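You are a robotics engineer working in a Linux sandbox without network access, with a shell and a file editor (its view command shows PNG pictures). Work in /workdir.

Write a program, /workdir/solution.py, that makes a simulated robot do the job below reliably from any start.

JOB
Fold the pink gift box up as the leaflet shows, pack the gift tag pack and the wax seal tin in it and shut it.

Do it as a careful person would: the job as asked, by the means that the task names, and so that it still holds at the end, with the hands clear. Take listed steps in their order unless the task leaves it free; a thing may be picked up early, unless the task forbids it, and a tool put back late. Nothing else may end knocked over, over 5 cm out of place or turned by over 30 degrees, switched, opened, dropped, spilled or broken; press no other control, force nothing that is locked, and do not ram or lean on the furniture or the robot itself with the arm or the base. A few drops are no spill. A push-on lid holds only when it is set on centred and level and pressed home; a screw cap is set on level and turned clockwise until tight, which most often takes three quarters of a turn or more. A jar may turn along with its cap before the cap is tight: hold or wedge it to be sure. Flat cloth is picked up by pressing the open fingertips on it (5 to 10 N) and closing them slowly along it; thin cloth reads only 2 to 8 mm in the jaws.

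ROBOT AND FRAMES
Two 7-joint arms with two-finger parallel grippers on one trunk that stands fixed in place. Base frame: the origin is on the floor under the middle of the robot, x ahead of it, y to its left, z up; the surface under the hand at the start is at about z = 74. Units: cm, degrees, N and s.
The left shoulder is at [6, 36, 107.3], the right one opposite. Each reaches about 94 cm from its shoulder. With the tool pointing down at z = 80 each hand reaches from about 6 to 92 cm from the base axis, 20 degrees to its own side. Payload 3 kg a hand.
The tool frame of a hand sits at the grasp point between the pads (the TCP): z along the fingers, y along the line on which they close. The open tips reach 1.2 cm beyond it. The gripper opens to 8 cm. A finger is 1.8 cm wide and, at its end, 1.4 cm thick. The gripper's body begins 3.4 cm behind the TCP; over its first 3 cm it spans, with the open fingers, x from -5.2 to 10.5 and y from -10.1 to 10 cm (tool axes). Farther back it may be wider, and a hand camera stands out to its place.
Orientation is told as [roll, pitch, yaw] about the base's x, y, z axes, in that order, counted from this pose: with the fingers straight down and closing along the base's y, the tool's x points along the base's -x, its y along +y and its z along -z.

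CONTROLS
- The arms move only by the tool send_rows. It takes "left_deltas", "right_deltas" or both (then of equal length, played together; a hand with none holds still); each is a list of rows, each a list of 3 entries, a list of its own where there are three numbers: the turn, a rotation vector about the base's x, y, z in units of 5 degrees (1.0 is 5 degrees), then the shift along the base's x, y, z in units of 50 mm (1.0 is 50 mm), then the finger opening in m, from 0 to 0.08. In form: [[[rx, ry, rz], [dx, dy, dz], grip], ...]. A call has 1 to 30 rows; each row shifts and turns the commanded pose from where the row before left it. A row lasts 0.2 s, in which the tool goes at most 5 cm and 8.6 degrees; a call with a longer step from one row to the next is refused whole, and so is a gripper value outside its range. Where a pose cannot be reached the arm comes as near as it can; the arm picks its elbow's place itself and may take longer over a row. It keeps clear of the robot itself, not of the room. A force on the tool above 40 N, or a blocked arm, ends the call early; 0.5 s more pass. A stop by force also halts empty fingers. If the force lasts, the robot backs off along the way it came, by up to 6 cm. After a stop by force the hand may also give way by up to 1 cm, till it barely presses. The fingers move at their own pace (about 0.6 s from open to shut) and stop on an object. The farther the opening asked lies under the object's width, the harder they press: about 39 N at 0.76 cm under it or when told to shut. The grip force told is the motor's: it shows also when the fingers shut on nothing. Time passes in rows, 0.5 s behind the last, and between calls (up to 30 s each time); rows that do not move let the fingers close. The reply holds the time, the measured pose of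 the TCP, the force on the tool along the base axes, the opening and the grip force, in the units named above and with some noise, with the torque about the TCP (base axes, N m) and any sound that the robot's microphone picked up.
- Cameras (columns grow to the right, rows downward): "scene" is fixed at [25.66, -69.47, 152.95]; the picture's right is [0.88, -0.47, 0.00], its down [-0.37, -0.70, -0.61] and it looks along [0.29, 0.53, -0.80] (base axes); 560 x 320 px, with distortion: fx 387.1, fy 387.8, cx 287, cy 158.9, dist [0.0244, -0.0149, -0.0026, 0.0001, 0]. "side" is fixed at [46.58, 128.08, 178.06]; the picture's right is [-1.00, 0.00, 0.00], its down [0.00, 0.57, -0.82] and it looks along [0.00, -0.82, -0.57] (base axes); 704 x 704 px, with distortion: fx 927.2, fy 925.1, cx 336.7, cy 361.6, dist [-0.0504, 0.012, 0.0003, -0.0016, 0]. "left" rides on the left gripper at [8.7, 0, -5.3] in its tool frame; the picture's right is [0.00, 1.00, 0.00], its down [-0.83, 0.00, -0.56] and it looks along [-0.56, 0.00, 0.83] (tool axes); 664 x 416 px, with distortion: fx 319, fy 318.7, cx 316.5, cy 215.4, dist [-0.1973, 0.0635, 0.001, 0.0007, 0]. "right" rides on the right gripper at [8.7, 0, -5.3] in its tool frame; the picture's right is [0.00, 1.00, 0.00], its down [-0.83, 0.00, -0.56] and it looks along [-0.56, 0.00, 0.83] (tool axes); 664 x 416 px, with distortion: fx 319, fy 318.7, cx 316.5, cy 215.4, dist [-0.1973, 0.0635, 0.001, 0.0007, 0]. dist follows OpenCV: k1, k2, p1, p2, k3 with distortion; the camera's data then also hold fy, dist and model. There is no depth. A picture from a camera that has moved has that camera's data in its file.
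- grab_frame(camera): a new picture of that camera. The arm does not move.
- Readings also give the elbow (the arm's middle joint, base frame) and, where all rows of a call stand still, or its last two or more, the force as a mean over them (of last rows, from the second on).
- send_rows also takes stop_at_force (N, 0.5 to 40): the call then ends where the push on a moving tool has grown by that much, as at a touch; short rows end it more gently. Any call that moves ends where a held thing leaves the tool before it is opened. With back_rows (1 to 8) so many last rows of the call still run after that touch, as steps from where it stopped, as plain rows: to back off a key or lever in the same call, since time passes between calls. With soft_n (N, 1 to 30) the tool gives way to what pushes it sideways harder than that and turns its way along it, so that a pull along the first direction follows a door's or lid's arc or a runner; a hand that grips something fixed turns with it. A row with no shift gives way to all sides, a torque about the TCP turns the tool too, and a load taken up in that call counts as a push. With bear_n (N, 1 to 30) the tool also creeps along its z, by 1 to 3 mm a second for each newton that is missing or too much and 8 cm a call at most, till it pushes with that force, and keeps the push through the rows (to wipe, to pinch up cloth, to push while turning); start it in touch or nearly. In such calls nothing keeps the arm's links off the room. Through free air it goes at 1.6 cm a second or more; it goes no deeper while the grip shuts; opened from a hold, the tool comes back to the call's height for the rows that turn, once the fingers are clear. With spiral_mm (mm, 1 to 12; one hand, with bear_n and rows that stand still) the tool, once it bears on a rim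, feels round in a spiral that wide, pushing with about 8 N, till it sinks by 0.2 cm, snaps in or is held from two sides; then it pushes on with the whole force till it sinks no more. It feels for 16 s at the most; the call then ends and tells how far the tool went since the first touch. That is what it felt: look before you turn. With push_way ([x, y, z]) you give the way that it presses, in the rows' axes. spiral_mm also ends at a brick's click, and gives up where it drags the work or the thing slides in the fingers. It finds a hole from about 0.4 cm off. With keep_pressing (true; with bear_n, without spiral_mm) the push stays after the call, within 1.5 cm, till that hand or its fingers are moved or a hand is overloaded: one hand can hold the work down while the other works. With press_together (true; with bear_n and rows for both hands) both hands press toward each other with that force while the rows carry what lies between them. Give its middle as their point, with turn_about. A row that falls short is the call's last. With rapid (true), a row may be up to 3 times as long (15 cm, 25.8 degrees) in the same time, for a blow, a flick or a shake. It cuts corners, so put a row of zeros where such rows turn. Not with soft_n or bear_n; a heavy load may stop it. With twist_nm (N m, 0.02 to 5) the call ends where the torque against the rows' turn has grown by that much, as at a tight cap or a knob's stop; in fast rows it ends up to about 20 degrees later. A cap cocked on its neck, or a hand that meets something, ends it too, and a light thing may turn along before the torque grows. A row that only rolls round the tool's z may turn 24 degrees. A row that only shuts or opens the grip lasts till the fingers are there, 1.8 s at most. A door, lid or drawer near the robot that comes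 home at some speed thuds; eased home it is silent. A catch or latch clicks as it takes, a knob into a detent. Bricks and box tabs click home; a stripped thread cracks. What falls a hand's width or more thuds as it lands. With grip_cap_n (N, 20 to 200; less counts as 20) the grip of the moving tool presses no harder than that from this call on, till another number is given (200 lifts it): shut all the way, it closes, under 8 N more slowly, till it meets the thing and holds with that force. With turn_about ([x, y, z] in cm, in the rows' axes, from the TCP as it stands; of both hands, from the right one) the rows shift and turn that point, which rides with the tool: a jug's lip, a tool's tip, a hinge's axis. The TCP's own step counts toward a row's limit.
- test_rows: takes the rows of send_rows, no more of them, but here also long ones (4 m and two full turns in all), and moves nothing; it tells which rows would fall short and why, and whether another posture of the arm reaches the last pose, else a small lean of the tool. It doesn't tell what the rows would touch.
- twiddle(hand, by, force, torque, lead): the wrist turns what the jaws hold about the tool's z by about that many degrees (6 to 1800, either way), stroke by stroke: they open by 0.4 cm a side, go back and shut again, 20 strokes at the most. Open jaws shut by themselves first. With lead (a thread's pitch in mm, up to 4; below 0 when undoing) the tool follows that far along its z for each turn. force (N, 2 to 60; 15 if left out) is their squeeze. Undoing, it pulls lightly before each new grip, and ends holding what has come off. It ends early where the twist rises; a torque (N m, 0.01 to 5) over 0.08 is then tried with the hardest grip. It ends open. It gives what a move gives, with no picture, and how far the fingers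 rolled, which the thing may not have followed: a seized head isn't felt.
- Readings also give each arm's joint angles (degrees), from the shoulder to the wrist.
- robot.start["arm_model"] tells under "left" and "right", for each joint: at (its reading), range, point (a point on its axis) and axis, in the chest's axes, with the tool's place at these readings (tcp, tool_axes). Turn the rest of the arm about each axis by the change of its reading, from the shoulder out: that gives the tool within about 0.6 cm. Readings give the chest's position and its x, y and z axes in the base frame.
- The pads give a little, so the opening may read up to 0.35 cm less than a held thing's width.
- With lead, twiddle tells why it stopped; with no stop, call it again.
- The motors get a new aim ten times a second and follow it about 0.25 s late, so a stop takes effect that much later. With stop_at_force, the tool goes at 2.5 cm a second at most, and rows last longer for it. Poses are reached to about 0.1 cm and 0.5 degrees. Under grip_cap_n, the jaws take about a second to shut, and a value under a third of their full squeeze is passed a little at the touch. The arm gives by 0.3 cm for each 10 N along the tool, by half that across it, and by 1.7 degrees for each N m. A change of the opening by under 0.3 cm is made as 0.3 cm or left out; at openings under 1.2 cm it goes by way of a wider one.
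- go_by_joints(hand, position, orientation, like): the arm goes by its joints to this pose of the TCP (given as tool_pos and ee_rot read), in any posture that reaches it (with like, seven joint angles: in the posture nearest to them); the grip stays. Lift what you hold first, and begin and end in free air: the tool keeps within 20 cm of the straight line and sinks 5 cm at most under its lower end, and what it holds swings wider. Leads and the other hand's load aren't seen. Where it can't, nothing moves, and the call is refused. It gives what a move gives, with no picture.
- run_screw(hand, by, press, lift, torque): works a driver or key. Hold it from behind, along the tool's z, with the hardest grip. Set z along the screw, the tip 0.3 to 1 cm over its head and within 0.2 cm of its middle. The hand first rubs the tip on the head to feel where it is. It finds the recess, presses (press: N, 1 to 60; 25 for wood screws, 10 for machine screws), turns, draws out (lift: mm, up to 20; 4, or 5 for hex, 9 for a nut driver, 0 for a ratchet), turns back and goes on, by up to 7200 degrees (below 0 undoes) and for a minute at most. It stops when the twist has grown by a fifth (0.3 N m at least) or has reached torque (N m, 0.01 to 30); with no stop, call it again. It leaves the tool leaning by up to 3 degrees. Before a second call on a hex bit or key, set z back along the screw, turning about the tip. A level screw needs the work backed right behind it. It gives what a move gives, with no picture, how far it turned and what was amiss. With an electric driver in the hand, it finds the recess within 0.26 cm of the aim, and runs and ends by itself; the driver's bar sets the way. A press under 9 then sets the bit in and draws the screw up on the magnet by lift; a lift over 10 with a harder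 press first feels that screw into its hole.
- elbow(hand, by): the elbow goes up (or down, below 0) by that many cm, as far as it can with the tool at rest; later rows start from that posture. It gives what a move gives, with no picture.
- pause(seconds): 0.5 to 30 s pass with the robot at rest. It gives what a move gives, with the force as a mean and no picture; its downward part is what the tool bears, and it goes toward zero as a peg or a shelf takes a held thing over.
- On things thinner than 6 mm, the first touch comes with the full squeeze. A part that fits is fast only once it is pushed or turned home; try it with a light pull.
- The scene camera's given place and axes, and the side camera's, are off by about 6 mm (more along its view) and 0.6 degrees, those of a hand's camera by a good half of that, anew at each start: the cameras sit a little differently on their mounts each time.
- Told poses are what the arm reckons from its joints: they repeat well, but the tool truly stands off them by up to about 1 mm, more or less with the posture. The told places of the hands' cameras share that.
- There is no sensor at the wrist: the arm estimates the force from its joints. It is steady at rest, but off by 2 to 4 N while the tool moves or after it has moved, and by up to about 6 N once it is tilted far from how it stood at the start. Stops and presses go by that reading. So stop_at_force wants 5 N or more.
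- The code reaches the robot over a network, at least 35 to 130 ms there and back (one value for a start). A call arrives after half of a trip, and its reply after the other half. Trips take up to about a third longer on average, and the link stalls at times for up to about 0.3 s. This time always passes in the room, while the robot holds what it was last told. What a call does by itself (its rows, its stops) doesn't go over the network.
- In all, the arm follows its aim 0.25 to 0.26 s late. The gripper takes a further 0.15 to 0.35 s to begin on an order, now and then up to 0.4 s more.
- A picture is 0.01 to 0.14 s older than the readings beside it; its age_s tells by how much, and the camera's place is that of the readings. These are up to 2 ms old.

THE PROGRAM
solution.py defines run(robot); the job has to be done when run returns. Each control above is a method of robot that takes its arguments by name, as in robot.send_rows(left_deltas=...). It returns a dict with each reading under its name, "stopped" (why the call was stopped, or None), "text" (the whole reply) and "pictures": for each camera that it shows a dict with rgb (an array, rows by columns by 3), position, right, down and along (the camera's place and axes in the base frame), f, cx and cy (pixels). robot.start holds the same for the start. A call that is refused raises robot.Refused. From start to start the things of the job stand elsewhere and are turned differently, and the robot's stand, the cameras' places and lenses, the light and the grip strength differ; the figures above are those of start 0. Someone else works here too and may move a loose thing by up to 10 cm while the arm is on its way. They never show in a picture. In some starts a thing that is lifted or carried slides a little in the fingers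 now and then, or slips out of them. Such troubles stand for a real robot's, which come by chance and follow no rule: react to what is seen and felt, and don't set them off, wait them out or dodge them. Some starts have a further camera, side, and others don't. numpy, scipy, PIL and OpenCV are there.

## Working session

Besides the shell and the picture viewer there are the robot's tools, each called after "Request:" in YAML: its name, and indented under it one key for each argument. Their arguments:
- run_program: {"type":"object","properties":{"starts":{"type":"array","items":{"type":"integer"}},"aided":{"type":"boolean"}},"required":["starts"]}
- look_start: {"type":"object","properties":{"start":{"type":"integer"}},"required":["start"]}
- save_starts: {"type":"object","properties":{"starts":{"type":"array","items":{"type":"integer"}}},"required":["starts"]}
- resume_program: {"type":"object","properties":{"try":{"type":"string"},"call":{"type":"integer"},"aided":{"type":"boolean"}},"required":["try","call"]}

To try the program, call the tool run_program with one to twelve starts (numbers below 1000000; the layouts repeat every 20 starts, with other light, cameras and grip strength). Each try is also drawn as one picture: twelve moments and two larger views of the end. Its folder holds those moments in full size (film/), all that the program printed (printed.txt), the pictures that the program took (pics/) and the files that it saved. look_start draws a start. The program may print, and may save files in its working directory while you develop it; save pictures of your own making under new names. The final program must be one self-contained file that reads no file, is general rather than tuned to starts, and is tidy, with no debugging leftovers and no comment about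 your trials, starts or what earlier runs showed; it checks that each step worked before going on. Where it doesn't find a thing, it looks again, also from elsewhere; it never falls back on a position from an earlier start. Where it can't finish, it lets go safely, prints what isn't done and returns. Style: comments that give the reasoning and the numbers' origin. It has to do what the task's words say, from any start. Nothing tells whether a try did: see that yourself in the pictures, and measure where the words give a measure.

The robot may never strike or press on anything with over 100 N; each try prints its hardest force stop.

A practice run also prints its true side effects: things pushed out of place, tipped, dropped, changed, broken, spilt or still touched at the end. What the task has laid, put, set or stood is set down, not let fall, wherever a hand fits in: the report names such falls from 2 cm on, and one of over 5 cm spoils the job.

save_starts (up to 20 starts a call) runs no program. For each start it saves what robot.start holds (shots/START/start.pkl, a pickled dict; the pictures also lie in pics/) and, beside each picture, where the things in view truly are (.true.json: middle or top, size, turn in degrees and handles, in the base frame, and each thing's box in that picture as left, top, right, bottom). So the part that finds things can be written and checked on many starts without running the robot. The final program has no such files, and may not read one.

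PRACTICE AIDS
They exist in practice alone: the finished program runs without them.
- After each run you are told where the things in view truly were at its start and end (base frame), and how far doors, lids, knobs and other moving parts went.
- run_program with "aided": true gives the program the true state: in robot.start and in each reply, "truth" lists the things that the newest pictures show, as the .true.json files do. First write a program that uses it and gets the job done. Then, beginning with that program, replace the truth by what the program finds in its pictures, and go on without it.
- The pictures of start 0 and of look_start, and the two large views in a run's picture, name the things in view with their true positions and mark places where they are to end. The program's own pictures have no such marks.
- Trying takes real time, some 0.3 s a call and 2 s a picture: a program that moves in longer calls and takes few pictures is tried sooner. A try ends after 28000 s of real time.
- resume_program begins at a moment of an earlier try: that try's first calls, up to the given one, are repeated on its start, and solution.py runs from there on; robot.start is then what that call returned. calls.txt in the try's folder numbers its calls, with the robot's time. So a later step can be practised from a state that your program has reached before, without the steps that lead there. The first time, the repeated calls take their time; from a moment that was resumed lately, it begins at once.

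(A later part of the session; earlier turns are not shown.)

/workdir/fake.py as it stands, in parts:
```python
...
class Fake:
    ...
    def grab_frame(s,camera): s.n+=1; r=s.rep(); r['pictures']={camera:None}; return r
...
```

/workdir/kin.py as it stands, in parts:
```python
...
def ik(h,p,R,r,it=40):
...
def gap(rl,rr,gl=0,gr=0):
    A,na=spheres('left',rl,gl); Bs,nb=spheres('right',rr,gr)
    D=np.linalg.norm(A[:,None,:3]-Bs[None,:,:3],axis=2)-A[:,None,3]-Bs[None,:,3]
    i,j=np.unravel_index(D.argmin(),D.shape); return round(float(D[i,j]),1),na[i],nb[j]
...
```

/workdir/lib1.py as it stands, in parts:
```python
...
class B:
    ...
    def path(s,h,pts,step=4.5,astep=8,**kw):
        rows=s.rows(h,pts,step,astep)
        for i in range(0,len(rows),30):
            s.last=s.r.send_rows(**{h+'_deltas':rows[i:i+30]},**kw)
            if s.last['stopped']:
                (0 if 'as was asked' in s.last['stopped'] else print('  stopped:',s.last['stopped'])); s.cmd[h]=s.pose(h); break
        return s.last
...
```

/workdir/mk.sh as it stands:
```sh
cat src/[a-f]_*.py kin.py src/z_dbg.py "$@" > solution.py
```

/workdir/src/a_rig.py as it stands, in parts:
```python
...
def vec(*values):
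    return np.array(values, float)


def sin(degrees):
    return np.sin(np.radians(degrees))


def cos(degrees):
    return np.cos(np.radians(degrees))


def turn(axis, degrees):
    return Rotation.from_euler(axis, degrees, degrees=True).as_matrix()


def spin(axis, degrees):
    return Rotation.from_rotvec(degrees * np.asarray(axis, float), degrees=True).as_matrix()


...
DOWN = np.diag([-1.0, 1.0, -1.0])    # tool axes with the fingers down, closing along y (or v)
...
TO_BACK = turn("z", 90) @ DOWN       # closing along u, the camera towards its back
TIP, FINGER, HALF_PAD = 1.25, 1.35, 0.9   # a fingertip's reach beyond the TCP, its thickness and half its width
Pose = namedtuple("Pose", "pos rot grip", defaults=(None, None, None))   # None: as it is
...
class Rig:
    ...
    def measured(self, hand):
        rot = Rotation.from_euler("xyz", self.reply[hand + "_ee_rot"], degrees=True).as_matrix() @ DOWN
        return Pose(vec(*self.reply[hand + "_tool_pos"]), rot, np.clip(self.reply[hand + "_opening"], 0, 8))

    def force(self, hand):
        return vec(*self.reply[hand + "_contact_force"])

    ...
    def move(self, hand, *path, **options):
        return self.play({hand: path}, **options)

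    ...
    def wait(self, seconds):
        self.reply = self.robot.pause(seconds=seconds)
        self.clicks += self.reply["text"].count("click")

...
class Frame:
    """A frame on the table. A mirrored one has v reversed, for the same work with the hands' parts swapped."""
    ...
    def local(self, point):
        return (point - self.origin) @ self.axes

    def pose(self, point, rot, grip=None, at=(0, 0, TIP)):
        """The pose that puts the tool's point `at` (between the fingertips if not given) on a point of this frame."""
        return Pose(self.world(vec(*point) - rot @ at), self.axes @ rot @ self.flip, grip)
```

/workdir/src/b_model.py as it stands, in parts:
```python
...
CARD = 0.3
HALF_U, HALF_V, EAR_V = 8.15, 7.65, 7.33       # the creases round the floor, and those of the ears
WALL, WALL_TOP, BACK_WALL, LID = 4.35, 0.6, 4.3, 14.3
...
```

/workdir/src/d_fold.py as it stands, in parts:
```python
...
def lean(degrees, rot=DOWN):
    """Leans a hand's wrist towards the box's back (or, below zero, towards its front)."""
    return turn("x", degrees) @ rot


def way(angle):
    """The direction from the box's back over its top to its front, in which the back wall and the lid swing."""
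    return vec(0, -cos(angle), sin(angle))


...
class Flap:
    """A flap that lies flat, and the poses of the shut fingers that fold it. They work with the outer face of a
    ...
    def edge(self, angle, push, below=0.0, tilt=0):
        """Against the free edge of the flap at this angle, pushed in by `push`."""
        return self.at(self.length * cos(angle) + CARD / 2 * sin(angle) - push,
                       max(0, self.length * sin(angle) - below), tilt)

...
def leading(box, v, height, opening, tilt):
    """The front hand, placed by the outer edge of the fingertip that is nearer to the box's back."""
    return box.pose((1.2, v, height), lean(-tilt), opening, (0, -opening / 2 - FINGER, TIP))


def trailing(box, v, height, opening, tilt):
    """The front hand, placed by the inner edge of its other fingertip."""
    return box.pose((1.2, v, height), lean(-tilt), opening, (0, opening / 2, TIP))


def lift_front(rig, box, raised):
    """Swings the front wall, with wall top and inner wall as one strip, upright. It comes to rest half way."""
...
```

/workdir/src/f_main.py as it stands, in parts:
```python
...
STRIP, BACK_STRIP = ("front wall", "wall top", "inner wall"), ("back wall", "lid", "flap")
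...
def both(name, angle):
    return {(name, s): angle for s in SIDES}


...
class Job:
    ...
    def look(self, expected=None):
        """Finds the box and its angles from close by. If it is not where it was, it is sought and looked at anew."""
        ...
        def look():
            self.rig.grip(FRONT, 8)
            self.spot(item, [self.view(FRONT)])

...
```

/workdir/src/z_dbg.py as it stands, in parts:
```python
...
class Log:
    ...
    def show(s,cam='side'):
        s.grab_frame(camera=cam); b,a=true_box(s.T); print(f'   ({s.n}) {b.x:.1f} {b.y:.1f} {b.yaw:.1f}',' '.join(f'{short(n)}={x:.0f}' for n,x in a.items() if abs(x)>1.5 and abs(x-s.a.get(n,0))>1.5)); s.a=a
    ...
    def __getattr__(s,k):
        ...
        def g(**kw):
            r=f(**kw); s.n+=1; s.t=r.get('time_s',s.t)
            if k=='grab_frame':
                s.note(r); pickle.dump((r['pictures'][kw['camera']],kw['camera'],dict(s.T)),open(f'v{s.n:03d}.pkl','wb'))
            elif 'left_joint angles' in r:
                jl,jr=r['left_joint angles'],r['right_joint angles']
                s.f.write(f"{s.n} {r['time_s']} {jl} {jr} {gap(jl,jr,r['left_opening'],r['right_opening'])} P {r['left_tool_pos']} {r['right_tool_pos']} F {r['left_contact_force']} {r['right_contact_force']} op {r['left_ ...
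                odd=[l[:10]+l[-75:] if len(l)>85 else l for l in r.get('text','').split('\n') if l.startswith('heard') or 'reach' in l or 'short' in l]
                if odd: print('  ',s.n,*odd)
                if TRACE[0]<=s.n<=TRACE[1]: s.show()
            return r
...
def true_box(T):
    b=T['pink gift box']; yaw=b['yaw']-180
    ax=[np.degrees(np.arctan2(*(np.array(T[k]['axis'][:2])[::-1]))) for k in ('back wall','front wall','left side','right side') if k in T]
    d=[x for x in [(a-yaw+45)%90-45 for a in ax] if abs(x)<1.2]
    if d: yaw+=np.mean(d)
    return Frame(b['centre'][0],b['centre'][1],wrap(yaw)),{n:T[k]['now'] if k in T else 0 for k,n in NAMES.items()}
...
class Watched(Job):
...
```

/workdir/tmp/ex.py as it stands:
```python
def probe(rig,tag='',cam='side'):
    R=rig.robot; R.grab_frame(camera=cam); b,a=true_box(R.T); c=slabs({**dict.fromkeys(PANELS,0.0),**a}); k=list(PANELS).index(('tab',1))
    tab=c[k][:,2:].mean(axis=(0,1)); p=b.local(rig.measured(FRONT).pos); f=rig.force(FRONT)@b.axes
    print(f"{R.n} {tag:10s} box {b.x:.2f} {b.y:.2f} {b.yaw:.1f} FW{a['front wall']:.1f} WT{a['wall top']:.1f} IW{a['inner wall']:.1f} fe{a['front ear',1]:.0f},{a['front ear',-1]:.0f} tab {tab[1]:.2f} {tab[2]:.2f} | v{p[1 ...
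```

```bash
cd /workdir; cat kin.py; for r in runs/08[23]_start* runs/077* runs/097*; do python - $r <<'EOF'
import sys,re
r=sys.argv[1]; st={int(l.split(' ',2)[0]):int(l.split(' ',2)[1]) for l in open(r+'/states.txt')}
best={}
for l in open(r+'/joints.txt'):
    n=int(l.split()[0]); g=l.split('] ')[2].split(' P')[0]
    k=max([k for k in st if st[k]<n] or [0]); v=float(re.findall(r'-?\d+\.?\d*',g)[0])
    if k not in best or v<best[k]: best[k]=v
print(r[5:],' '.join(f'{k}:{v}' for k,v in best.items() if v<2))
EOF
done
```

```text
import numpy as np
from scipy.spatial.transform import Rotation as Rot
DH=[(0,33.3,0),(0,0,-90),(0,31.6,90),(8.25,0,90),(-8.25,38.4,-90),(0,0,90),(8.8,0,90)]
MIR=np.diag([1.,-1,1])
QLO=np.array([-164,-99,-164,6,-164,-33,-209.]); QHI=np.array([164,99,164,174,164,179,119.])
def frames(r):
    q=np.radians([r[0],r[1],r[2],-r[3],r[4],180-r[5],r[6]+45])
    T=np.eye(4); T[:3,3]=[6,-36,74]; out=[]
    for (a,d,al),t in zip(DH,q):
        ca,sa,c,s=np.cos(np.radians(al)),np.sin(np.radians(al)),np.cos(t),np.sin(t)
        T=T@np.array([[c,-s,0,a],[s*ca,c*ca,-sa,-d*sa],[s*sa,c*sa,ca,d*ca],[0,0,0,1]]); out.append(T)
    c,s=np.cos(np.radians(135)),np.sin(np.radians(135))
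    out.append(T@np.array([[c,-s,0,0],[s,c,0,0],[0,0,1,20.7],[0,0,0,1]]))
    return out
SG=np.array([1,1,1,-1,1,-1,1.])
def ik(h,p,R,r,it=40):
    p=np.array(p,float)
    if h=='left': p=MIR@p; R=MIR@R@MIR
    r=np.array(r,float)
    for _ in range(it):
        F=frames(r); T=F[-1]
        e=np.r_[p-T[:3,3],20*Rot.from_matrix(R@T[:3,:3].T).as_rotvec()]
        if np.linalg.norm(e)<.02: break
        J=np.array([np.r_[np.cross(f[:3,2],T[:3,3]-f[:3,3]),20*f[:3,2]]*s for f,s in zip(F,SG)]).T
        e*=min(1,6/np.linalg.norm(e))
        W=np.array([1,1,.1,1,1,1,1]); r=np.clip(r+np.degrees(W*(J.T@np.linalg.solve((J*W)@J.T+.5*np.eye(6),e))),QLO,QHI)
    return r,np.linalg.norm(e)
def line(a,b,r,n): return [(*p,r) for p in np.linspace(a,b,n)]
SPH={2:line((0,0,-10),(0,0,-6),6,2)+line((8.25,2,0),(8.25,6,0),5.6,2)+[(4,3,-3,6)],
   3:line((0,0,2),(0,0,6),5.6,2)+line((-8.25,6,0),(-8.25,9.5,0),6,2)+[(-4,3,3,6)],
   4:line((0,0,-23),(0,3,-18),5.5,2)+line((0,7,-14),(0,9.5,-5),3.6,4)+[(0,4,0,5.4),(0,8,0,5)],
   5:[(0,0,0,5.2),(4.4,0,0.5,5)]+line((8.8,-1,0),(8.8,4,0),4.6,3),
   6:[(0,0,6.5,4.6),(3.5,3.5,8,2.5),(5.5,5.5,8.5,2.2)],
   7:line((0,-8,-5.7),(0,8,-5.7),2.5,7)+line((0,-8,-8),(0,8,-8),2.5,7)+[(-3.7,0,-5.5,2.3),(-3.7,0,-7.3,2.3),(8.9,0,-6.2,2.5),(4,0,-8.3,1),(6,0,-7.5,1)]}
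def spheres(h,r,g=0):
    F=frames(r); out=[]; names=[]
    for k,L in SPH.items():
        if k==7: L=L+[(0,s*(g/2+.7),.4,1.2) for s in(-1,1)]+[(0,s*(g/2+1.6),-1.8,1.5) for s in(-1,1)]
        L=np.array(L); out.append(np.c_[L[:,:3]@F[k][:3,:3].T+F[k][:3,3],L[:,3]]); names+=[(k+1,i) for i in range(len(L))]
    S=np.vstack(out)
    if h=='left': S[:,1]*=-1
    return S,names
def gap(rl,rr,gl=0,gr=0):
    A,na=spheres('left',rl,gl); Bs,nb=spheres('right',rr,gr)
    D=np.linalg.norm(A[:,None,:3]-Bs[None,:,:3],axis=2)-A[:,None,3]-Bs[None,:,3]
    i,j=np.unravel_index(D.argmin(),D.shape); return round(float(D[i,j]),1),na[i],nb[j]
HOME=[10,0,5,130,0,48,12]
def check(pl,Rl,pr,Rr,gl=0,gr=0):
    rl,el=ik('left',pl,Rl,HOME,200); rr,er=ik('right',pr,Rr,HOME,200)
    return gap(rl,rr,gl,gr),rl.round(),rr.round(),round(el,2),round(er,2)
def swivel(q,F=None):
    F=F or frames(q); S=F[1][:3,3]; E=F[3][:3,3]; W=F[4][:3,3]; a=(W-S)/np.linalg.norm(W-S); up=np.array([0,0,1.])-a*a[2]; up/=np.linalg.norm(up)
    e=E-S; return np.degrees(np.arctan2(e@np.cross(a,up),e@up))
def iks(h,p,R,r,sw,it=40):
    p=np.array(p,float)
    if h=='left': p=MIR@p; R=MIR@R@MIR
    r=np.array(r,float)
    for _ in range(it):
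        F=frames(r); T=F[-1]; s0=swivel(r,F)
        e=np.r_[p-T[:3,3],20*Rot.from_matrix(R@T[:3,:3].T).as_rotvec(),.02*(sw-s0)]
        if np.linalg.norm(e)<.02: break
        J=np.array([np.r_[np.cross(f[:3,2],T[:3,3]-f[:3,3]),20*f[:3,2]]*s for f,s in zip(F,SG)]).T
        J=np.vstack([J,[.02*(swivel(r+.1*np.eye(7)[i])-s0)/np.radians(.1) if i<4 else 0 for i in range(7)]])
        e*=min(1,6/np.linalg.norm(e))
        r=np.clip(r+np.degrees(J.T@np.linalg.solve(J@J.T+.05*np.eye(7),e)),QLO,QHI)
    return r,np.linalg.norm(e[:6])
082_start109 4:-0.4 7:-0.2 10:0.3 11:0.3 13:0.1
082_start111 4:-0.4 7:-0.2 10:0.5 11:0.4 13:0.1
082_start112 4:-0.5 5:1.6 7:-0.1 10:0.7 11:0.4 13:-0.1
082_start114 4:-0.4 7:-0.1 10:0.4 11:0.3 13:0.2
083_start115 4:-0.5 5:1.7 7:0.0 10:0.5 11:0.4 13:0.1
083_start116 4:-0.4 5:1.9 7:-0.1 10:0.6 11:0.2 13:-0.1
083_start118 4:-0.4 5:1.9 7:-0.2 10:0.6 11:0.2 13:-0.1
083_start119 4:-0.2 7:-0.2 10:0.4 11:0.4 13:0.0
083_start132 4:-0.3 5:1.8 7:0.0 10:0.5 11:0.3 13:-0.1
077_start101 4:-0.5 5:1.9 7:-0.1 10:-0.1 11:0.2 13:0.0
077_start102 4:-0.3 7:-0.1 10:-0.1 11:0.3 13:0.3
077_start105 1:0.5 4:-0.6 5:1.9 7:-0.2 10:-0.1 11:0.3 13:0.2
077_start107 4:-0.3 5:1.9 7:-0.1 10:-0.0 11:0.3 13:0.2
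097_start229 4:-0.5 5:1.8 7:-0.2
097_start232 4:-0.4 7:-0.1
```

```bash
cd /workdir; python - <<'EOF'
import re
for r in '097_start229','097_start232','083_start116':
    st={int(l.split(' ',2)[0]):int(l.split(' ',2)[1]) for l in open(f'runs/{r}/states.txt')}
    best={}
    for l in open(f'runs/{r}/joints.txt'):
        n=int(l.split()[0]); g=l.split('] ')[2].split(' P')[0]
        k=max([k for k in st if st[k]<n] or [0]); v=eval(g)
        if v[0]<0.7: best.setdefault(k,{}).setdefault(v[1:],[]).append((v[0],n))
    for k in best: print(r,k,{p:min(v) for p,v in best[k].items()})
EOF
sed -n 178,182p runs/097_start229/joints.txt | cut -c1-330;  sed -n 158,163p runs/097_start232/joints.txt | cut -c1-130
```

```text
097_start229 4 {((8, 14), (8, 14)): (-0.5, 113)}
097_start229 7 {((8, 6), (8, 8)): (0.1, 198), ((8, 6), (8, 1)): (-0.2, 201), ((8, 6), (8, 15)): (0.3, 245), ((8, 6), (8, 14)): (0.6, 216)}
097_start232 4 {((8, 14), (8, 14)): (-0.4, 115)}
097_start232 7 {((8, 6), (8, 15)): (0.3, 159), ((8, 6), (8, 1)): (-0.1, 161)}
083_start116 4 {((8, 14), (8, 14)): (-0.4, 111)}
083_start116 7 {((8, 6), (8, 15)): (0.4, 154), ((8, 6), (8, 1)): (-0.1, 157)}
083_start116 10 {((8, 14), (8, 6)): (0.6, 209)}
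083_start116 11 {((8, 0), (8, 14)): (0.3, 275), ((8, 6), (8, 14)): (0.4, 286), ((8, 15), (8, 6)): (0.2, 292)}
083_start116 13 {((8, 14), (8, 14)): (-0.1, 350)}
202 366.1 [-66.7, 43.2, 98.3, 146.2, -54.2, 56.5, -18.1] [-100.2, 65.0, 99.6, 156.7, -71.0, 70.7, -35.1] (32.1, (8, 14), (8, 15)) P [41.47, 12.52, 93.31] [41.54, -31.59, 91.15] F [-0.8, 0.3, 0.1] [-2.1, 0.5, 0.9] op 7.97 3.57 
204 371.1 [-71.4, 23.0, 79.0, 155.4, -50.8, 29.8, 54.2] [-40.0, 64.9, 77.2, 139.8, -83.0, 56.6, 5.2] (11.6, (8, 6), (8, 14)) P [42.55, 24.35, 84.32] [37.91, -2.38, 83.07] F [-0.6, -0.1, 1.0] [-2.1, 0.8, -0.3] op 4.18 3.57 
205 372.0 [-71.4, 23.0, 79.0, 155.5, -50.9, 29.8, 54.0] [-36.9, 65.6, 74.7, 138.1, -84.7, 55.6, 6.4] (10.8, (8, 6), (8, 14)) P [42.52, 24.39, 84.3] [37.92, -1.37, 81.64] F [-0.6, 0.4, 0.4] [-0.9, 0.7, -0.2] op 4.18 3.57 
206 373.8 [-71.4, 23.0, 79.0, 155.5, -50.9, 29.8, 54.0] [-31.8, 69.3, 65.8, 134.6, -92.6, 52.1, 9.1] (12.1, (8, 6), (8, 15)) P [42.52, 24.37, 84.3] [37.89, -1.27, 75.57] F [0.2, 0.6, 0.2] [-1.5, 0.5, 4.6] op 4.18 3.57 
207 375.4 [-71.4, 23.0, 79.0, 155.5, -50.9, 29.8, 54.0] [-31.6, 69.2, 65.7, 134.5, -92.4, 52.0, 9.1] (12.0, (8, 6), (8, 15)) P [42.5, 24.37, 84.32] [37.89, -1.26, 75.53] F [0.2, 0.6, 0.2] [-2.6, -3.7, 25.8] op 4.18 3.57 
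177 309.5 [-22.1, 42.5, 48.3, 132.1, -40.3, 40.9, 57.0] [-31.8, 66.8, 64.4, 134.3, -91.0, 49.2, 8.0] (-0.0, (8, 6), (8, 1)) P [43.
178 310.2 [-22.0, 42.6, 48.1, 132.1, -40.4, 40.8, 57.1] [-31.8, 66.8, 64.4, 134.3, -91.0, 49.1, 8.0] (0.0, (8, 6), (8, 1)) P [43.3
179 311.0 [-21.9, 42.6, 48.0, 132.1, -40.5, 40.8, 57.1] [-31.8, 66.8, 64.4, 134.2, -91.0, 49.1, 8.0] (0.0, (8, 6), (8, 1)) P [43.3
180 312.5 [-21.9, 42.6, 48.0, 132.1, -40.5, 40.8, 57.0] [-31.8, 66.8, 64.4, 134.2, -91.0, 49.1, 8.1] (0.0, (8, 6), (8, 1)) P [43.3
181 314.6 [-21.8, 42.1, 47.9, 132.5, -40.7, 40.2, 57.4] [-31.8, 66.8, 64.5, 134.3, -91.0, 49.2, 8.1] (0.0, (8, 6), (8, 1)) P [43.2
182 317.9 [-64.6, 39.5, 96.4, 144.2, -51.7, 54.2, -21.0] [-100.4, 61.2, 97.6, 156.2, -70.6, 66.3, -35.5] (32.2, (8, 14), (8, 15)) 
```

```bash
cd /workdir; cat > tmp/g.py <<'EOF'
exec(open('vt.py').read())
box=Frame(42.4,3,0)
ql=[-22.1, 42.5, 48.3, 132.1, -40.3, 40.9, 57.0]; qr=[-31.8, 66.8, 64.4, 134.3, -91.0, 49.2, 8.0]
fp=[leading(box,3.7,5.1,4.2,12)]+[trailing(box,*p) for p in ((8.6, 3.4, 3.9, 12), (8.4, 2.7, 3.7, 12), (8.1, 2.0, 3.1, 10), (7.9, 1.7, 2.1, 8), (7.9, 1.8, 1.5, 6))]
a=fp[-1]; b=box.pose((0.2,EAR_V,1.2),turn('y',17)@DOWN,1.5)
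r=Rotation.from_matrix(b.rot@a.rot.T).as_rotvec(degrees=True)
fp+=[Pose(a.pos+(b.pos-a.pos)*t,spin(r,t)@a.rot,1.5) for t in (.33,.67,1)]+[box.pose((0.2,EAR_V+.1,0.3),turn('y',17)@DOWN,1)]
QL=[ik('left',p.pos,p.rot,ql,200)[0] for p in fp]
for u,v,yaw,ln,g in [(-3.6,-4.9,0,7,3.6),(-3.6,-5.4,0,7,3.6),(-3.6,-4.9,-8,7,3.6),(-4.2,-4.9,-8,7,2.4),(-4.2,-5.1,-10,7,2.4),(-4.2,-4.9,-15,7,2.4),(-4.2,-5.3,-10,7,2.4),(-4.2,-5.3,0,7,2.4)]:
    p=box.pose((u,v,CARD),turn('z',yaw)@lean(ln,TO_BACK),g); q=ik('right',p.pos,p.rot,qr,200)[0]
    G=[gap(l,q,f.grip,g) for l,f in zip(QL,fp)]
    print(u,v,yaw,ln,g,[x[0] for x in G],min(G)[1:])
EOF
python tmp/g.py
```

```text
-3.6 -4.9 0 7 3.6 [1.9, 1.4, 1.1, 0.6, 0.5, 0.5, 0.8, 0.4, 0.1, 0.2] ((8, 6), (8, 1))
-3.6 -5.4 0 7 3.6 [2.1, 1.7, 1.3, 0.8, 0.7, 0.7, 1.0, 0.9, 0.6, 0.7] ((8, 6), (8, 1))
-3.6 -4.9 -8 7 3.6 [1.7, 1.2, 0.8, 0.3, 0.2, 0.2, 0.4, 0.7, 0.8, 0.9] ((8, 6), (8, 15))
-4.2 -4.9 -8 7 2.4 [2.1, 1.6, 1.3, 0.8, 0.7, 0.7, 1.0, 1.2, 1.0, 1.0] ((8, 6), (8, 15))
-4.2 -5.1 -10 7 2.4 [2.1, 1.7, 1.3, 0.8, 0.7, 0.7, 1.0, 1.2, 1.4, 1.4] ((8, 6), (8, 15))
-4.2 -4.9 -15 7 2.4 [1.9, 1.4, 1.1, 0.6, 0.5, 0.5, 0.7, 0.9, 1.1, 1.1] ((8, 6), (8, 15))
-4.2 -5.3 -10 7 2.4 [2.2, 1.7, 1.4, 0.9, 0.8, 0.8, 1.1, 1.3, 1.4, 1.5] ((8, 6), (8, 15))
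-4.2 -5.3 0 7 2.4 [2.5, 2.1, 1.7, 1.3, 1.2, 1.2, 1.2, 0.9, 0.6, 0.7] ((8, 6), (8, 1))
```

```bash
cd /workdir; grep '^7 ' runs/097_start229/states.txt | cut -c1-80; cat > tmp/x.py <<'EOF'
def run(robot):
    R=Log(robot); job=Watched(R); rig=job.rig
    box=Frame(*eval(open('/workdir/runs/097_start229/states.txt').read().split('\n')[7].split(' ',2)[2])['box']) if 0 else Frame(*BOX)
    rig.told[FRONT]=trailing(box,7.9,1.8,1.5,6)
    def rep(t): print(t,box.local(rig.measured(FRONT).pos),rig.force(FRONT),rig.force(BACK),rig.reply['left_opening'],rig.reply['left_grasp_force'],rig.reply['left_moment'])
    rep('start')
    a=rig.told[FRONT]; b=box.pose((0.2,EAR_V,1.2),turn('y',17)@DOWN,1.5)
    r=Rotation.from_matrix(b.rot@a.rot.T).as_rotvec(degrees=True)
    try:
        for t in np.linspace(0,1,9)[1:]:
            rig.move(FRONT,Pose(a.pos+(b.pos-a.pos)*t,spin(r,t)@a.rot,1.5)); rep(t)
    except Hitch as h: print(h); rep('stop')
    R.show('left'); R.show('right')
EOF
python - <<'EOF'
st=[l for l in open('/workdir/runs/097_start229/states.txt') if l.startswith('7 ')][0]
open('/workdir/tmp/x.py','a').write('BOX=%s\n'%eval(st.split(' ',2)[2])['box'])
EOF
sed -i 's/    box=Frame(\*eval.*/    box=Frame(*BOX)/' tmp/x.py; sh mk.sh tmp/x.py
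```

```text
7 170 {'box': [41.546, 2.786, -0.55], 'bench': [42.1, 3.0, 0.0], 'angles': {'flo
```

Request:
resume_program:
  try: "097_start229"
  call: 180
  aided: true

```text
start 229: the program ran to its end; ended at 344 s after 14 calls; force stops 0; side effects: gift box is still touched; gift box inner is still touched; gift box right side is still touched; picture: runs/098_start229/film.png
truly, at the start (base frame, cm): pink gift box middle [47.7, -13.7, 74.1], turned -176.0 degrees; gift tag pack middle [35.3, 15.5, 74.8], turned 158.0 degrees; pink gift box inside top [47.7, -13.9, 74.3], turned -176.0 degrees; wax seal tin middle [52.0, 14.3, 74.8], turned -109.0 degrees; pink gift box left lid wing middle [58.3, -32.4, 74.1], turned to 0.0 degrees (shut 90.0, open 0.0); pink gift box left back ear middle [58.6, -22.8, 74.1], turned to 0.0 degrees (shut 90.0, open 0.0); pink gift box lid middle [49.0, -32.8, 74.1], turned to 0.0 degrees (shut 90.0, open 0.0); pink gift box back wall middle [48.3, -23.5, 74.1], turned to -0.0 degrees (shut 90.0, open 0.0); gift box leaflet middle [81.7, -21.7, 87.3], turned -91.0 degrees; pink gift box lid flap middle [49.6, -41.6, 74.1], turned to 0.0 degrees (shut 90.0, open 0.0); pink gift box left side middle [58.0, -13.0, 74.1], turned to 0.0 degrees (shut 90.0, open 0.0); roller handle middle [64.0, -46.1, 76.5], turned -90.0 degrees; pink gift box right lid wing middle [39.7, -33.7, 74.1], turned to 0.0 degrees (shut 90.0, open 0.0); pink gift box right back ear middle [38.1, -24.2, 74.1], turned to 0.0 degrees (shut 90.0, open 0.0); iron type holder middle [64.0, 4.0, 75.0], turned -90.0 degrees; pink gift box right side middle [37.4, -14.4, 74.1], turned to 0.0 degrees (shut 90.0, open 0.0)
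truly, at the end (base frame, cm): pink gift box middle [41.6, 2.8, 74.1], turned 180.0 degrees; pink gift box inside top [41.6, 2.7, 74.3], turned 180.0 degrees; wax seal tin middle [54.2, 38.7, 74.8], turned -109.0 degrees; pink gift box front wall middle [41.7, 10.5, 76.3], turned to 90.6 degrees (shut 90.0, open 0.0); pink gift box inner wall middle [41.7, 9.6, 76.8], turned to 123.8 degrees (shut 90.0, open 0.0); pink gift box wall top middle [41.7, 10.2, 78.7], turned to 47.6 degrees (shut 90.0, open 0.0); pink gift box left front ear middle [47.2, 10.1, 76.4], turned to 89.9 degrees (shut 90.0, open 0.0); pink gift box right front ear middle [36.2, 10.2, 76.4], turned to 89.8 degrees (shut 90.0, open 0.0); pink gift box back wall middle [41.6, -7.0, 74.1], turned to 0.3 degrees (shut 90.0, open 0.0); pink gift box right side middle [33.4, 2.9, 76.3], turned to 87.8 degrees (shut 90.0, open 0.0); pink gift box right back ear middle [32.3, -6.6, 76.2], turned to -25.2 degrees (shut 90.0, open 0.0); pink gift box left side middle [49.9, 2.8, 76.3], turned to 88.2 degrees (shut 90.0, open 0.0); pink gift box left back ear middle [50.6, -6.9, 76.3], turned to -17.7 degrees (shut 90.0, open 0.0); pink gift box lid middle [41.5, -16.3, 74.2], turned to -0.2 degrees (shut 90.0, open 0.0); pink gift box right lid wing middle [32.2, -16.5, 74.2], turned to 0.0 degrees (shut 90.0, open 0.0); pink gift box left lid wing middle [50.9, -16.6, 74.2], turned to 0.0 degrees (shut 90.0, open 0.0)
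truly, parts that move: pink gift box left lid wing turns from 90 (shut) to 0 (open) degrees: 0 at the start, 0 to 0 on the way, 0 at the end; pink gift box left back ear turns from 90 (shut) to 0 (open) degrees: 0 at the start, -41 to 0.1 on the way, -17.7 at the end; pink gift box lid turns from 90 (shut) to 0 (open) degrees: 0 at the start, -0.2 to 0.1 on the way, -0.2 at the end; pink gift box back wall turns from 90 (shut) to 0 (open) degrees: -0 at the start, -0.7 to 0.3 on the way, 0.3 at the end; pink gift box lid flap turns from 90 (shut) to 0 (open) degrees: 0 at the start, 0 to 0 on the way, 0 at the end; pink gift box left side turns from 90 (shut) to 0 (open) degrees: 0 at the start, 0 to 149.8 on the way, 88.2 at the end; pink gift box right lid wing turns from 90 (shut) to 0 (open) degrees: 0 at the start, 0 to 0 on the way, 0 at the end; pink gift box right back ear turns from 90 (shut) to 0 (open) degrees: 0 at the start, -53 to 0.1 on the way, -25.2 at the end
start [1.29 7.01 3.22] [-0.7 -3.3  0.3] [-1.9  0.2 27.8] 1.79 13.4 [-0.01, -0.06, 0.19]
0.125 [1.32 7.05 3.19] [-0.3 -1.7  4. ] [-2.   0.2 27.8] 1.68 8.2 [-0.06, -0.18, 0.14]
0.25 [1.33 7.06 3.19] [ 3.4 -2.4  4.8] [-2.2 -0.2 28.4] 1.65 7.0 [0.12, -0.15, 0.08]
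0.375 [1.33 7.08 3.17] [ 5.1 -1.3  7. ] [-2.3  0.1 28.5] 1.6 5.5 [0.02, -0.21, 0.14]
0.5 [1.27 7.12 3.08] [ 5.4 -1.6  6.8] [-2.   0.6 27.6] 1.56 4.4 [-0.16, -0.19, 0.1]
0.625 [1.   7.17 2.82] [ 3.7 -3.9  2. ] [-2.2  0.6 27.8] 1.55 2.1 [-0.1, -0.12, 0.08]
0.75 [0.77 7.27 2.65] [ 2.5 -4.8  1.2] [-2.2  1.4 27.5] 1.55 2.2 [-0.03, -0.13, 0.08]
0.875 [0.7  7.32 2.59] [ 3.9 -4.8  0.3] [-1.9  2.8 27.7] 1.55 2.2 [-0.05, -0.13, 0.04]
1.0 [0.65 7.33 2.5 ] [ 2.9 -4.   3.1] [-2.2  1.2 28.5] 1.53 1.3 [-0.03, -0.22, 0.12]
   (13) 41.6 2.8 -0.6 s+=88 s-=88 fe+=90 fe-=90 be+=-18 be-=-25 FW=91 WT=48 IW=124
   (14) 41.6 2.8 -0.6
```

```bash
cd /workdir; sed -n 158,180p runs/096_start232/calls.txt | awk '{printf "%s:%s:%s ",$1,$2,substr($4,1,2)}'; cat > tmp/x.py <<'EOF'
def run(robot):
    R=Log(robot); job=Watched(R); rig=job.rig
    R.show('scene'); R.show('left'); R.show('right')
    box,a=true_box(R.T); m=rig.measured(FRONT)
    tip=box.local(m.pos+m.rot@(0,0,TIP)); w,t,i=[a[n] for n in STRIP]
    hinge=vec(0, HALF_V, CARD / 2) + WALL * way(180 - w) + WALL_TOP * way(180 - w - t)
    print('tip',tip,'along',(tip-hinge)@way(180-w-t-i),'across',(tip-hinge)@way(90-w-t-i),robot.start['left_ee_rot'],m.grip,robot.start['left_grasp_force'],rig.force(FRONT),rig.force(BACK))
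    print(robot.start['stopped'])
EOF
sh mk.sh tmp/x.py
```

```text
158:277.2:gr 159:282.6:se 160:283.5:se 161:284.7:se 162:287.6:se 163:290.7:pa 164:292.0:se 165:293.2:se 166:294.1:se 167:297.1:se 168:297.1:gr 169:302.3:se 170:303.1:se 171:304.8:se 172:306.4:se 173:310.9:se 174:312.4:se 175:313.3:se 176:314.4:se 177:315.6:se 178:318.6:se 179:318.7:gr 180:323.4:se 
```

Request:
resume_program:
  try: "096_start232"
  call: 161
  aided: true

```text
start 232: the program ran to its end; ended at 285 s after 3 calls; force stops 0; side effects: gift box inner is still touched; picture: runs/099_start232/film.png
truly, at the start (base frame, cm): pink gift box middle [42.8, -27.9, 74.1], turned 164.0 degrees; gift tag pack middle [33.7, 8.2, 74.8], turned 85.0 degrees; pink gift box inside top [42.8, -28.1, 74.3], turned 164.0 degrees; wax seal tin middle [46.7, 4.0, 74.8], turned -109.0 degrees; iron type holder middle [64.0, -1.0, 75.0], turned -90.0 degrees; pink gift box back wall middle [40.2, -37.4, 74.1], turned to -0.0 degrees (shut 90.0, open 0.0); pink gift box left back ear middle [50.1, -40.1, 74.1], turned to 0.0 degrees (shut 90.0, open 0.0); pink gift box lid middle [37.7, -46.4, 74.1], turned to 0.0 degrees (shut 90.0, open 0.0); pink gift box left lid wing middle [46.6, -49.1, 74.1], turned to 0.0 degrees (shut 90.0, open 0.0); pink gift box left side middle [52.8, -30.7, 74.1], turned to 0.0 degrees (shut 90.0, open 0.0); pink gift box right back ear middle [30.3, -34.6, 74.1], turned to 0.0 degrees (shut 90.0, open 0.0); pink gift box inner wall middle [46.8, -13.7, 74.1], turned to 0.0 degrees (shut 90.0, open 0.0); pink gift box right lid wing middle [28.6, -44.1, 74.1], turned to 0.0 degrees (shut 90.0, open 0.0); pink gift box lid flap middle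 [35.3, -54.9, 74.1], turned to 0.0 degrees (shut 90.0, open 0.0); pink gift box wall top middle [46.2, -16.1, 74.1], turned to -0.0 degrees (shut 90.0, open 0.0); pink gift box right side middle [32.9, -25.1, 74.1], turned to 0.0 degrees (shut 90.0, open 0.0)
truly, at the end (base frame, cm): pink gift box middle [42.2, 2.7, 74.2], turned 179.0 degrees; gift tag pack middle [41.6, 41.0, 74.8], turned 90.0 degrees; pink gift box inside top [42.2, 2.5, 74.3], turned 179.0 degrees; wax seal tin middle [53.9, 38.9, 74.8], turned -106.0 degrees; pink gift box inner wall middle [42.4, 14.7, 79.4], turned to 7.8 degrees (shut 90.0, open 0.0); pink gift box wall top middle [42.4, 13.9, 77.1], turned to 26.8 degrees (shut 90.0, open 0.0); pink gift box front wall middle [42.4, 12.0, 75.5], turned to 37.2 degrees (shut 90.0, open 0.0); pink gift box left front ear middle [47.9, 10.0, 76.5], turned to 87.7 degrees (shut 90.0, open 0.0); pink gift box right front ear middle [36.7, 10.2, 76.5], turned to 87.4 degrees (shut 90.0, open 0.0); pink gift box left side middle [50.5, 2.5, 76.3], turned to 85.7 degrees (shut 90.0, open 0.0); pink gift box right side middle [33.9, 2.8, 76.3], turned to 86.3 degrees (shut 90.0, open 0.0); pink gift box lid flap middle [41.7, -25.3, 74.1], turned to -0.0 degrees (shut 90.0, open 0.0); pink gift box lid middle [41.9, -16.5, 74.1], turned to 0.0 degrees (shut 90.0, open 0.0); pink gift box back wall middle [42.0, -7.2, 74.2], turned to -0.0 degrees (shut 90.0, open 0.0); pink gift box left back ear middle [51.1, -7.1, 76.2], turned to -17.3 degrees (shut 90.0, open 0.0); pink gift box right back ear middle [33.0, -6.8, 76.2], turned to -18.9 degrees (shut 90.0, open 0.0)
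truly, parts that move: pink gift box back wall turns from 90 (shut) to 0 (open) degrees: -0 at the start, -0.2 to 0.2 on the way, -0 at the end; pink gift box left back ear turns from 90 (shut) to 0 (open) degrees: 0 at the start, -45.2 to 0.2 on the way, -17.3 at the end; pink gift box lid turns from 90 (shut) to 0 (open) degrees: 0 at the start, -0.1 to 0.2 on the way, 0 at the end; pink gift box left lid wing turns from 90 (shut) to 0 (open) degrees: 0 at the start, 0 to 0 on the way, 0 at the end; pink gift box left side turns from 90 (shut) to 0 (open) degrees: 0 at the start, -0.1 to 150.9 on the way, 85.7 at the end; pink gift box right back ear turns from 90 (shut) to 0 (open) degrees: 0 at the start, -43.3 to 0.2 on the way, -18.9 at the end; pink gift box inner wall turns from 90 (shut) to 0 (open) degrees: 0 at the start, 0 to 13.4 on the way, 7.8 at the end; pink gift box right lid wing turns from 90 (shut) to 0 (open) degrees: 0 at the start, 0 to 0 on the way, 0 at the end
   (1) 42.2 2.7 -1.1 s+=86 s-=86 fe+=88 fe-=87 be+=-17 be-=-19 FW=37 WT=27 IW=8
   (2) 42.2 2.7 -1.1 
   (3) 42.2 2.7 -1.1 
tip [ 0.04 12.06  5.59] along 2.373467246055152 across 0.061503959334331754 [-18.3, 0.1, -1.1] 0.22 31.7 [-0.3  1.4 -0.8] [ 1.4 -0.1 -1.3]
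None
```

```bash
cd /workdir; sed -n 141,158p runs/096_start232/calls.txt | awk '{printf "%s:%s:%s ",$1,$2,substr($4,1,2)}'; echo;  sed -n 123,139p runs/097_start232/calls.txt | awk '{printf "%s:%s:%s ",$1,$2,substr($4,1,2)}'; cat > tmp/x.py <<'EOF'
def run(robot):
    R=Log(robot); job=Watched(R); rig=job.rig
    R.show('left')
    box,a=true_box(R.T); job.box=box; job.angles.update(a); job.angles.update({**both('side',86),**both('back ear',-12)})
    w=rig.move
    def mv(hand,*path,**k):
        if hand==FRONT and len(path)>8:
            for i in range(0,len(path),2): w(hand,*path[i:i+2],**k); print(rig.force(FRONT),end=''); R.show('scene')
        else: return w(hand,*path,**k)
    rig.move=mv
    lift_front(rig,box,False); R.show('scene')
EOF
sh mk.sh tmp/x.py
```

```text
141:244.1:gr 142:248.7:se 143:249.6:se 144:251.3:se 145:252.9:se 146:254.4:se 147:256.3:se 148:257.9:se 149:258.6:se 150:261.2:se 151:263.0:se 152:266.1:se 153:269.5:se 154:271.0:pa 155:272.4:se 156:276.5:se 157:277.2:se 158:277.2:gr 
123:220.6:gr 124:224.4:se 125:225.2:se 126:226.9:se 127:228.5:se 128:229.2:se 129:231.2:se 130:232.7:se 131:235.6:se 132:237.3:se 133:240.5:se 134:243.9:se 135:245.5:pa 136:246.9:se 137:250.2:se 138:251.0:se 139:251.0:gr 
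```

Request:
resume_program:
  try: "096_start232"
  call: 141
  aided: true

```text
start 232: the program ran to its end; ended at 278 s after 42 calls; force stops 0; side effects: gift box is still touched; picture: runs/100_start232/film.png
truly, at the start (base frame, cm): pink gift box middle [42.8, -27.9, 74.1], turned 164.0 degrees; gift tag pack middle [33.7, 8.2, 74.8], turned 85.0 degrees; pink gift box inside top [42.8, -28.1, 74.3], turned 164.0 degrees; wax seal tin middle [46.7, 4.0, 74.8], turned -109.0 degrees; iron type holder middle [64.0, -1.0, 75.0], turned -90.0 degrees; pink gift box back wall middle [40.2, -37.4, 74.1], turned to -0.0 degrees (shut 90.0, open 0.0); pink gift box left back ear middle [50.1, -40.1, 74.1], turned to 0.0 degrees (shut 90.0, open 0.0); pink gift box lid middle [37.7, -46.4, 74.1], turned to 0.0 degrees (shut 90.0, open 0.0); pink gift box left lid wing middle [46.6, -49.1, 74.1], turned to 0.0 degrees (shut 90.0, open 0.0); pink gift box left side middle [52.8, -30.7, 74.1], turned to 0.0 degrees (shut 90.0, open 0.0); pink gift box right back ear middle [30.3, -34.6, 74.1], turned to 0.0 degrees (shut 90.0, open 0.0); pink gift box inner wall middle [46.8, -13.7, 74.1], turned to 0.0 degrees (shut 90.0, open 0.0); pink gift box right lid wing middle [28.6, -44.1, 74.1], turned to 0.0 degrees (shut 90.0, open 0.0); pink gift box lid flap middle [35.3, -54.9, 74.1], turned to 0.0 degrees (shut 90.0, open 0.0); pink gift box wall top middle [46.2, -16.1, 74.1], turned to -0.0 degrees (shut 90.0, open 0.0); pink gift box right side middle [32.9, -25.1, 74.1], turned to 0.0 degrees (shut 90.0, open 0.0)
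truly, at the end (base frame, cm): pink gift box middle [42.3, 2.8, 74.1], turned 179.0 degrees; gift tag pack middle [41.6, 41.0, 74.8], turned 90.0 degrees; pink gift box inside top [42.3, 2.7, 74.3], turned 179.0 degrees; wax seal tin middle [53.9, 38.9, 74.8], turned -106.0 degrees; pink gift box inner wall middle [42.5, 15.1, 79.6], turned to 1.3 degrees (shut 90.0, open 0.0); pink gift box back wall middle [42.1, -7.0, 74.2], turned to 0.7 degrees (shut 90.0, open 0.0); pink gift box wall top middle [42.4, 13.6, 77.6], turned to 5.4 degrees (shut 90.0, open 0.0); pink gift box front wall middle [42.4, 12.0, 75.7], turned to 47.1 degrees (shut 90.0, open 0.0); pink gift box left side middle [50.6, 2.7, 76.3], turned to 85.3 degrees (shut 90.0, open 0.0); pink gift box right side middle [34.0, 3.0, 76.3], turned to 86.1 degrees (shut 90.0, open 0.0); pink gift box left back ear middle [51.2, -6.9, 76.2], turned to -17.3 degrees (shut 90.0, open 0.0); pink gift box right back ear middle [33.0, -6.6, 76.2], turned to -18.9 degrees (shut 90.0, open 0.0); pink gift box left front ear middle [48.0, 10.2, 76.5], turned to 88.0 degrees (shut 90.0, open 0.0); pink gift box right front ear middle [36.8, 10.4, 76.5], turned to 87.7 degrees (shut 90.0, open 0.0); pink gift box lid middle [42.0, -16.3, 74.2], turned to -0.2 degrees (shut 90.0, open 0.0); pink gift box left lid wing middle [51.3, -16.7, 74.2], turned to 0.0 degrees (shut 90.0, open 0.0)
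truly, parts that move: pink gift box back wall turns from 90 (shut) to 0 (open) degrees: -0 at the start, -0.2 to 0.9 on the way, 0.7 at the end; pink gift box left back ear turns from 90 (shut) to 0 (open) degrees: 0 at the start, -45.2 to 0.2 on the way, -17.3 at the end; pink gift box lid turns from 90 (shut) to 0 (open) degrees: 0 at the start, -0.2 to 0.2 on the way, -0.2 at the end; pink gift box left lid wing turns from 90 (shut) to 0 (open) degrees: 0 at the start, 0 to 0 on the way, 0 at the end; pink gift box left side turns from 90 (shut) to 0 (open) degrees: 0 at the start, -0.1 to 150.9 on the way, 85.3 at the end; pink gift box right back ear turns from 90 (shut) to 0 (open) degrees: 0 at the start, -43.3 to 0.2 on the way, -18.9 at the end; pink gift box inner wall turns from 90 (shut) to 0 (open) degrees: 0 at the start, -0.4 to 12.9 on the way, 1.3 at the end; pink gift box right lid wing turns from 90 (shut) to 0 (open) degrees: 0 at the start, 0 to 0 on the way, 0 at the end
   (1) 42.2 2.8 -0.6 s+=86 s-=86 fe+=88 fe-=88 be-=-19
[-1.  12.6  1.4]   (13) 42.2 2.9 -0.6 be+=-17
[ 0.1 13.9 -0.2]   (15) 42.2 2.9 -0.6 
[-1.9 12.1 -1.2]   (17) 42.3 2.8 -1.1 FW=3 WT=3 IW=3
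[-1.   9.7  1.1]   (19) 42.3 2.8 -1.1 FW=6 WT=9 IW=9
[-0.4  6.8  1.3]   (21) 42.3 2.8 -1.1 FW=13 WT=14 IW=13
[0.5 4.3 1.9]   (23) 42.3 2.8 -1.1 FW=23
[0.4 3.2 2. ]   (25) 42.3 2.8 -0.6 FW=28
[-0.7  1.1 -1.3]   (27) 42.2 2.8 -0.6 FW=7
[-1.5  6.3 -0.8]   (29) 42.3 2.8 -0.6 
[-2.4  9.2  0.3]   (31) 42.3 2.8 -1.1 FW=15 WT=3 IW=2
[0.3 9.9 2.9]   (33) 42.3 2.8 -1.1 FW=26 WT=14 IW=12
[-0.6  4.9 -0.7]   (35) 42.3 2.8 -1.1 FW=52 WT=9 IW=8
[-0.8  3.3 -1.1]   (37) 42.3 2.8 -1.1 FW=77 WT=6 IW=5
[-0.2  7.3 -2.1]   (39) 42.3 2.8 -1.1 fe+=96 fe-=95 FW=91 WT=18 IW=12
   (42) 42.3 2.8 -1.1 fe+=88 fe-=88 FW=47 WT=5
```

```bash
cd /workdir; cat > tmp/x.py <<'EOF'
def run(robot):
    R=Log(robot); job=Watched(R); rig=job.rig
    R.show('left')
    box,a=true_box(R.T); job.box=box; job.angles.update(a); job.angles.update({**both('side',86),**both('back ear',-12),**dict.fromkeys(STRIP,0)})
    job.mounts[FRONT][:]=[-0.04,0.09,-0.48,*np.radians([-0.37,0.03,-0.09])]
    job.look(dict(zip(STRIP, (47, 9, 8))))
EOF
sh mk.sh tmp/x.py
```

```text
(no output)
```

Request:
resume_program:
  try: "096_start232"
  call: 158
  aided: true

```text
start 232: the program ran to its end; ended at 278 s after 3 calls; force stops 0; side effects: none; picture: runs/101_start232/film.png
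truly, at the start (base frame, cm): pink gift box middle [42.8, -27.9, 74.1], turned 164.0 degrees; gift tag pack middle [33.7, 8.2, 74.8], turned 85.0 degrees; pink gift box inside top [42.8, -28.1, 74.3], turned 164.0 degrees; wax seal tin middle [46.7, 4.0, 74.8], turned -109.0 degrees; iron type holder middle [64.0, -1.0, 75.0], turned -90.0 degrees; pink gift box back wall middle [40.2, -37.4, 74.1], turned to -0.0 degrees (shut 90.0, open 0.0); pink gift box left back ear middle [50.1, -40.1, 74.1], turned to 0.0 degrees (shut 90.0, open 0.0); pink gift box lid middle [37.7, -46.4, 74.1], turned to 0.0 degrees (shut 90.0, open 0.0); pink gift box left lid wing middle [46.6, -49.1, 74.1], turned to 0.0 degrees (shut 90.0, open 0.0); pink gift box left side middle [52.8, -30.7, 74.1], turned to 0.0 degrees (shut 90.0, open 0.0); pink gift box right back ear middle [30.3, -34.6, 74.1], turned to 0.0 degrees (shut 90.0, open 0.0); pink gift box inner wall middle [46.8, -13.7, 74.1], turned to 0.0 degrees (shut 90.0, open 0.0); pink gift box right lid wing middle [28.6, -44.1, 74.1], turned to 0.0 degrees (shut 90.0, open 0.0); pink gift box lid flap middle [35.3, -54.9, 74.1], turned to 0.0 degrees (shut 90.0, open 0.0); pink gift box wall top middle [46.2, -16.1, 74.1], turned to -0.0 degrees (shut 90.0, open 0.0); pink gift box right side middle [32.9, -25.1, 74.1], turned to 0.0 degrees (shut 90.0, open 0.0)
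truly, at the end (base frame, cm): pink gift box middle [42.2, 2.9, 74.1], turned 179.0 degrees; pink gift box inside top [42.2, 2.7, 74.3], turned 179.0 degrees; pink gift box inner wall middle [42.4, 15.2, 79.2], turned to 4.4 degrees (shut 90.0, open 0.0); pink gift box wall top middle [42.4, 14.1, 77.0], turned to 22.8 degrees (shut 90.0, open 0.0); pink gift box right front ear middle [36.8, 10.4, 76.5], turned to 87.6 degrees (shut 90.0, open 0.0); pink gift box left front ear middle [48.0, 10.2, 76.5], turned to 87.9 degrees (shut 90.0, open 0.0); pink gift box front wall middle [42.4, 12.3, 75.5], turned to 36.9 degrees (shut 90.0, open 0.0); pink gift box lid flap middle [41.9, -25.1, 74.2], turned to -0.0 degrees (shut 90.0, open 0.0); pink gift box right side middle [34.0, 3.0, 76.3], turned to 86.3 degrees (shut 90.0, open 0.0); pink gift box left side middle [50.6, 2.8, 76.3], turned to 85.7 degrees (shut 90.0, open 0.0); pink gift box lid middle [42.0, -16.3, 74.2], turned to -0.0 degrees (shut 90.0, open 0.0); pink gift box left lid wing middle [51.3, -16.7, 74.2], turned to 0.0 degrees (shut 90.0, open 0.0); pink gift box right lid wing middle [32.7, -16.4, 74.2], turned to 0.0 degrees (shut 90.0, open 0.0); pink gift box right back ear middle [33.0, -6.6, 76.2], turned to -18.9 degrees (shut 90.0, open 0.0); pink gift box back wall middle [42.1, -7.0, 74.2], turned to 0.0 degrees (shut 90.0, open 0.0); pink gift box left back ear middle [51.1, -6.9, 76.2], turned to -17.3 degrees (shut 90.0, open 0.0)
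truly, parts that move: pink gift box back wall turns from 90 (shut) to 0 (open) degrees: -0 at the start, -0 to 0.2 on the way, 0 at the end; pink gift box left back ear turns from 90 (shut) to 0 (open) degrees: 0 at the start, -17.3 to 0 on the way, -17.3 at the end; pink gift box lid turns from 90 (shut) to 0 (open) degrees: 0 at the start, -0.1 to 0 on the way, -0 at the end; pink gift box left lid wing turns from 90 (shut) to 0 (open) degrees: 0 at the start, 0 to 0 on the way, 0 at the end; pink gift box left side turns from 90 (shut) to 0 (open) degrees: 0 at the start, 0 to 85.7 on the way, 85.7 at the end; pink gift box right back ear turns from 90 (shut) to 0 (open) degrees: 0 at the start, -18.9 to 0 on the way, -18.9 at the end; pink gift box inner wall turns from 90 (shut) to 0 (open) degrees: 0 at the start, 0 to 13.4 on the way, 4.4 at the end; pink gift box right lid wing turns from 90 (shut) to 0 (open) degrees: 0 at the start, 0 to 0 on the way, 0 at the end
   (1) 42.2 2.9 -0.6 s+=86 s-=86 fe+=88 fe-=88 be+=-17 FW=37 WT=23 IW=4
[3|278] 42.3 2.8 -0.7 q0.98 err 0.11 -0.05 -0.1 FW=37/37 WT=15/23 IW=13/4
```

```bash
cd /workdir; cat > tmp/lift.py <<'EOF'
def run(robot):
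    R=Log(robot); job=Watched(R); rig=job.rig
    R.grab_frame(camera='left'); R.grab_frame(camera='right'); R.grab_frame(camera='scene')
    box,a=true_box(R.T); rig.told[FRONT]=rig.told[FRONT]._replace(grip=0)
    flap = Flap(box, (1.2, HALF_V), (0, 1), 9.05, DOWN)
    d=(rig.told[FRONT].pos - flap.edge(0, 0).pos)@box.axes; flap.hinge=flap.hinge+vec(0,d[1]+0.08,d[2]); print('hinge',flap.hinge,rig.force(FRONT))
    def tr(tag):
        f=rig.force(FRONT); R.grab_frame(camera='left'); a=true_box(R.T)[1]; print(tag,*[round(a[n]) for n in STRIP],'F',round(f[1]),round(f[2]),end=' | ')
    push=0.6
    rig.move(FRONT, *[flap.edge(0, share * push) for share in (0.6, 0.9, 0.9)], *[flap.edge(a, push) for a in (1, 3, 6, *range(10, 41, 5))]); tr('raised')
    flap.hinge[1]+=ERR
    def polar(a, radius, tilt): return leading(box, flap.hinge[1] + radius * cos(a) - sin(tilt), radius * sin(a) - cos(tilt), 0, tilt)
    rig.move(FRONT, leading(box, 17.5, 4, 0, 0), leading(box, 17.5, 1, 0, 0), leading(box, 17.3, 0.25, 0, 0)); tr('rest')
    for part in PATH: rig.move(FRONT,*[polar(*p) for p in part]); tr(part[-1][0])
    rig.wait(1); rig.move(FRONT, polar(75, 9.5, 12), polar(55, 11, 20)); rig.wait(2); tr('end')
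OLD=[(8,8.85,0),(13,8.75,3)]+[(a,8.75,min(22,a/2.5)) for a in range(20,101,10)]
NEW=[(8,8.85,0),(13,8.8,10),(20,8.9,18),(30,9.05,22),(40,9.1,22),(50,9,22)]+[(a,8.85,22) for a in (60,72,84,96)]
def parts(P): return [P[:4],P[4:5],P[5:7],P[7:]]
EOF
echo 'ERR=0; PATH=parts(OLD)' > tmp/x.py; sh mk.sh tmp/lift.py tmp/x.py
```

```text
(no output)
```

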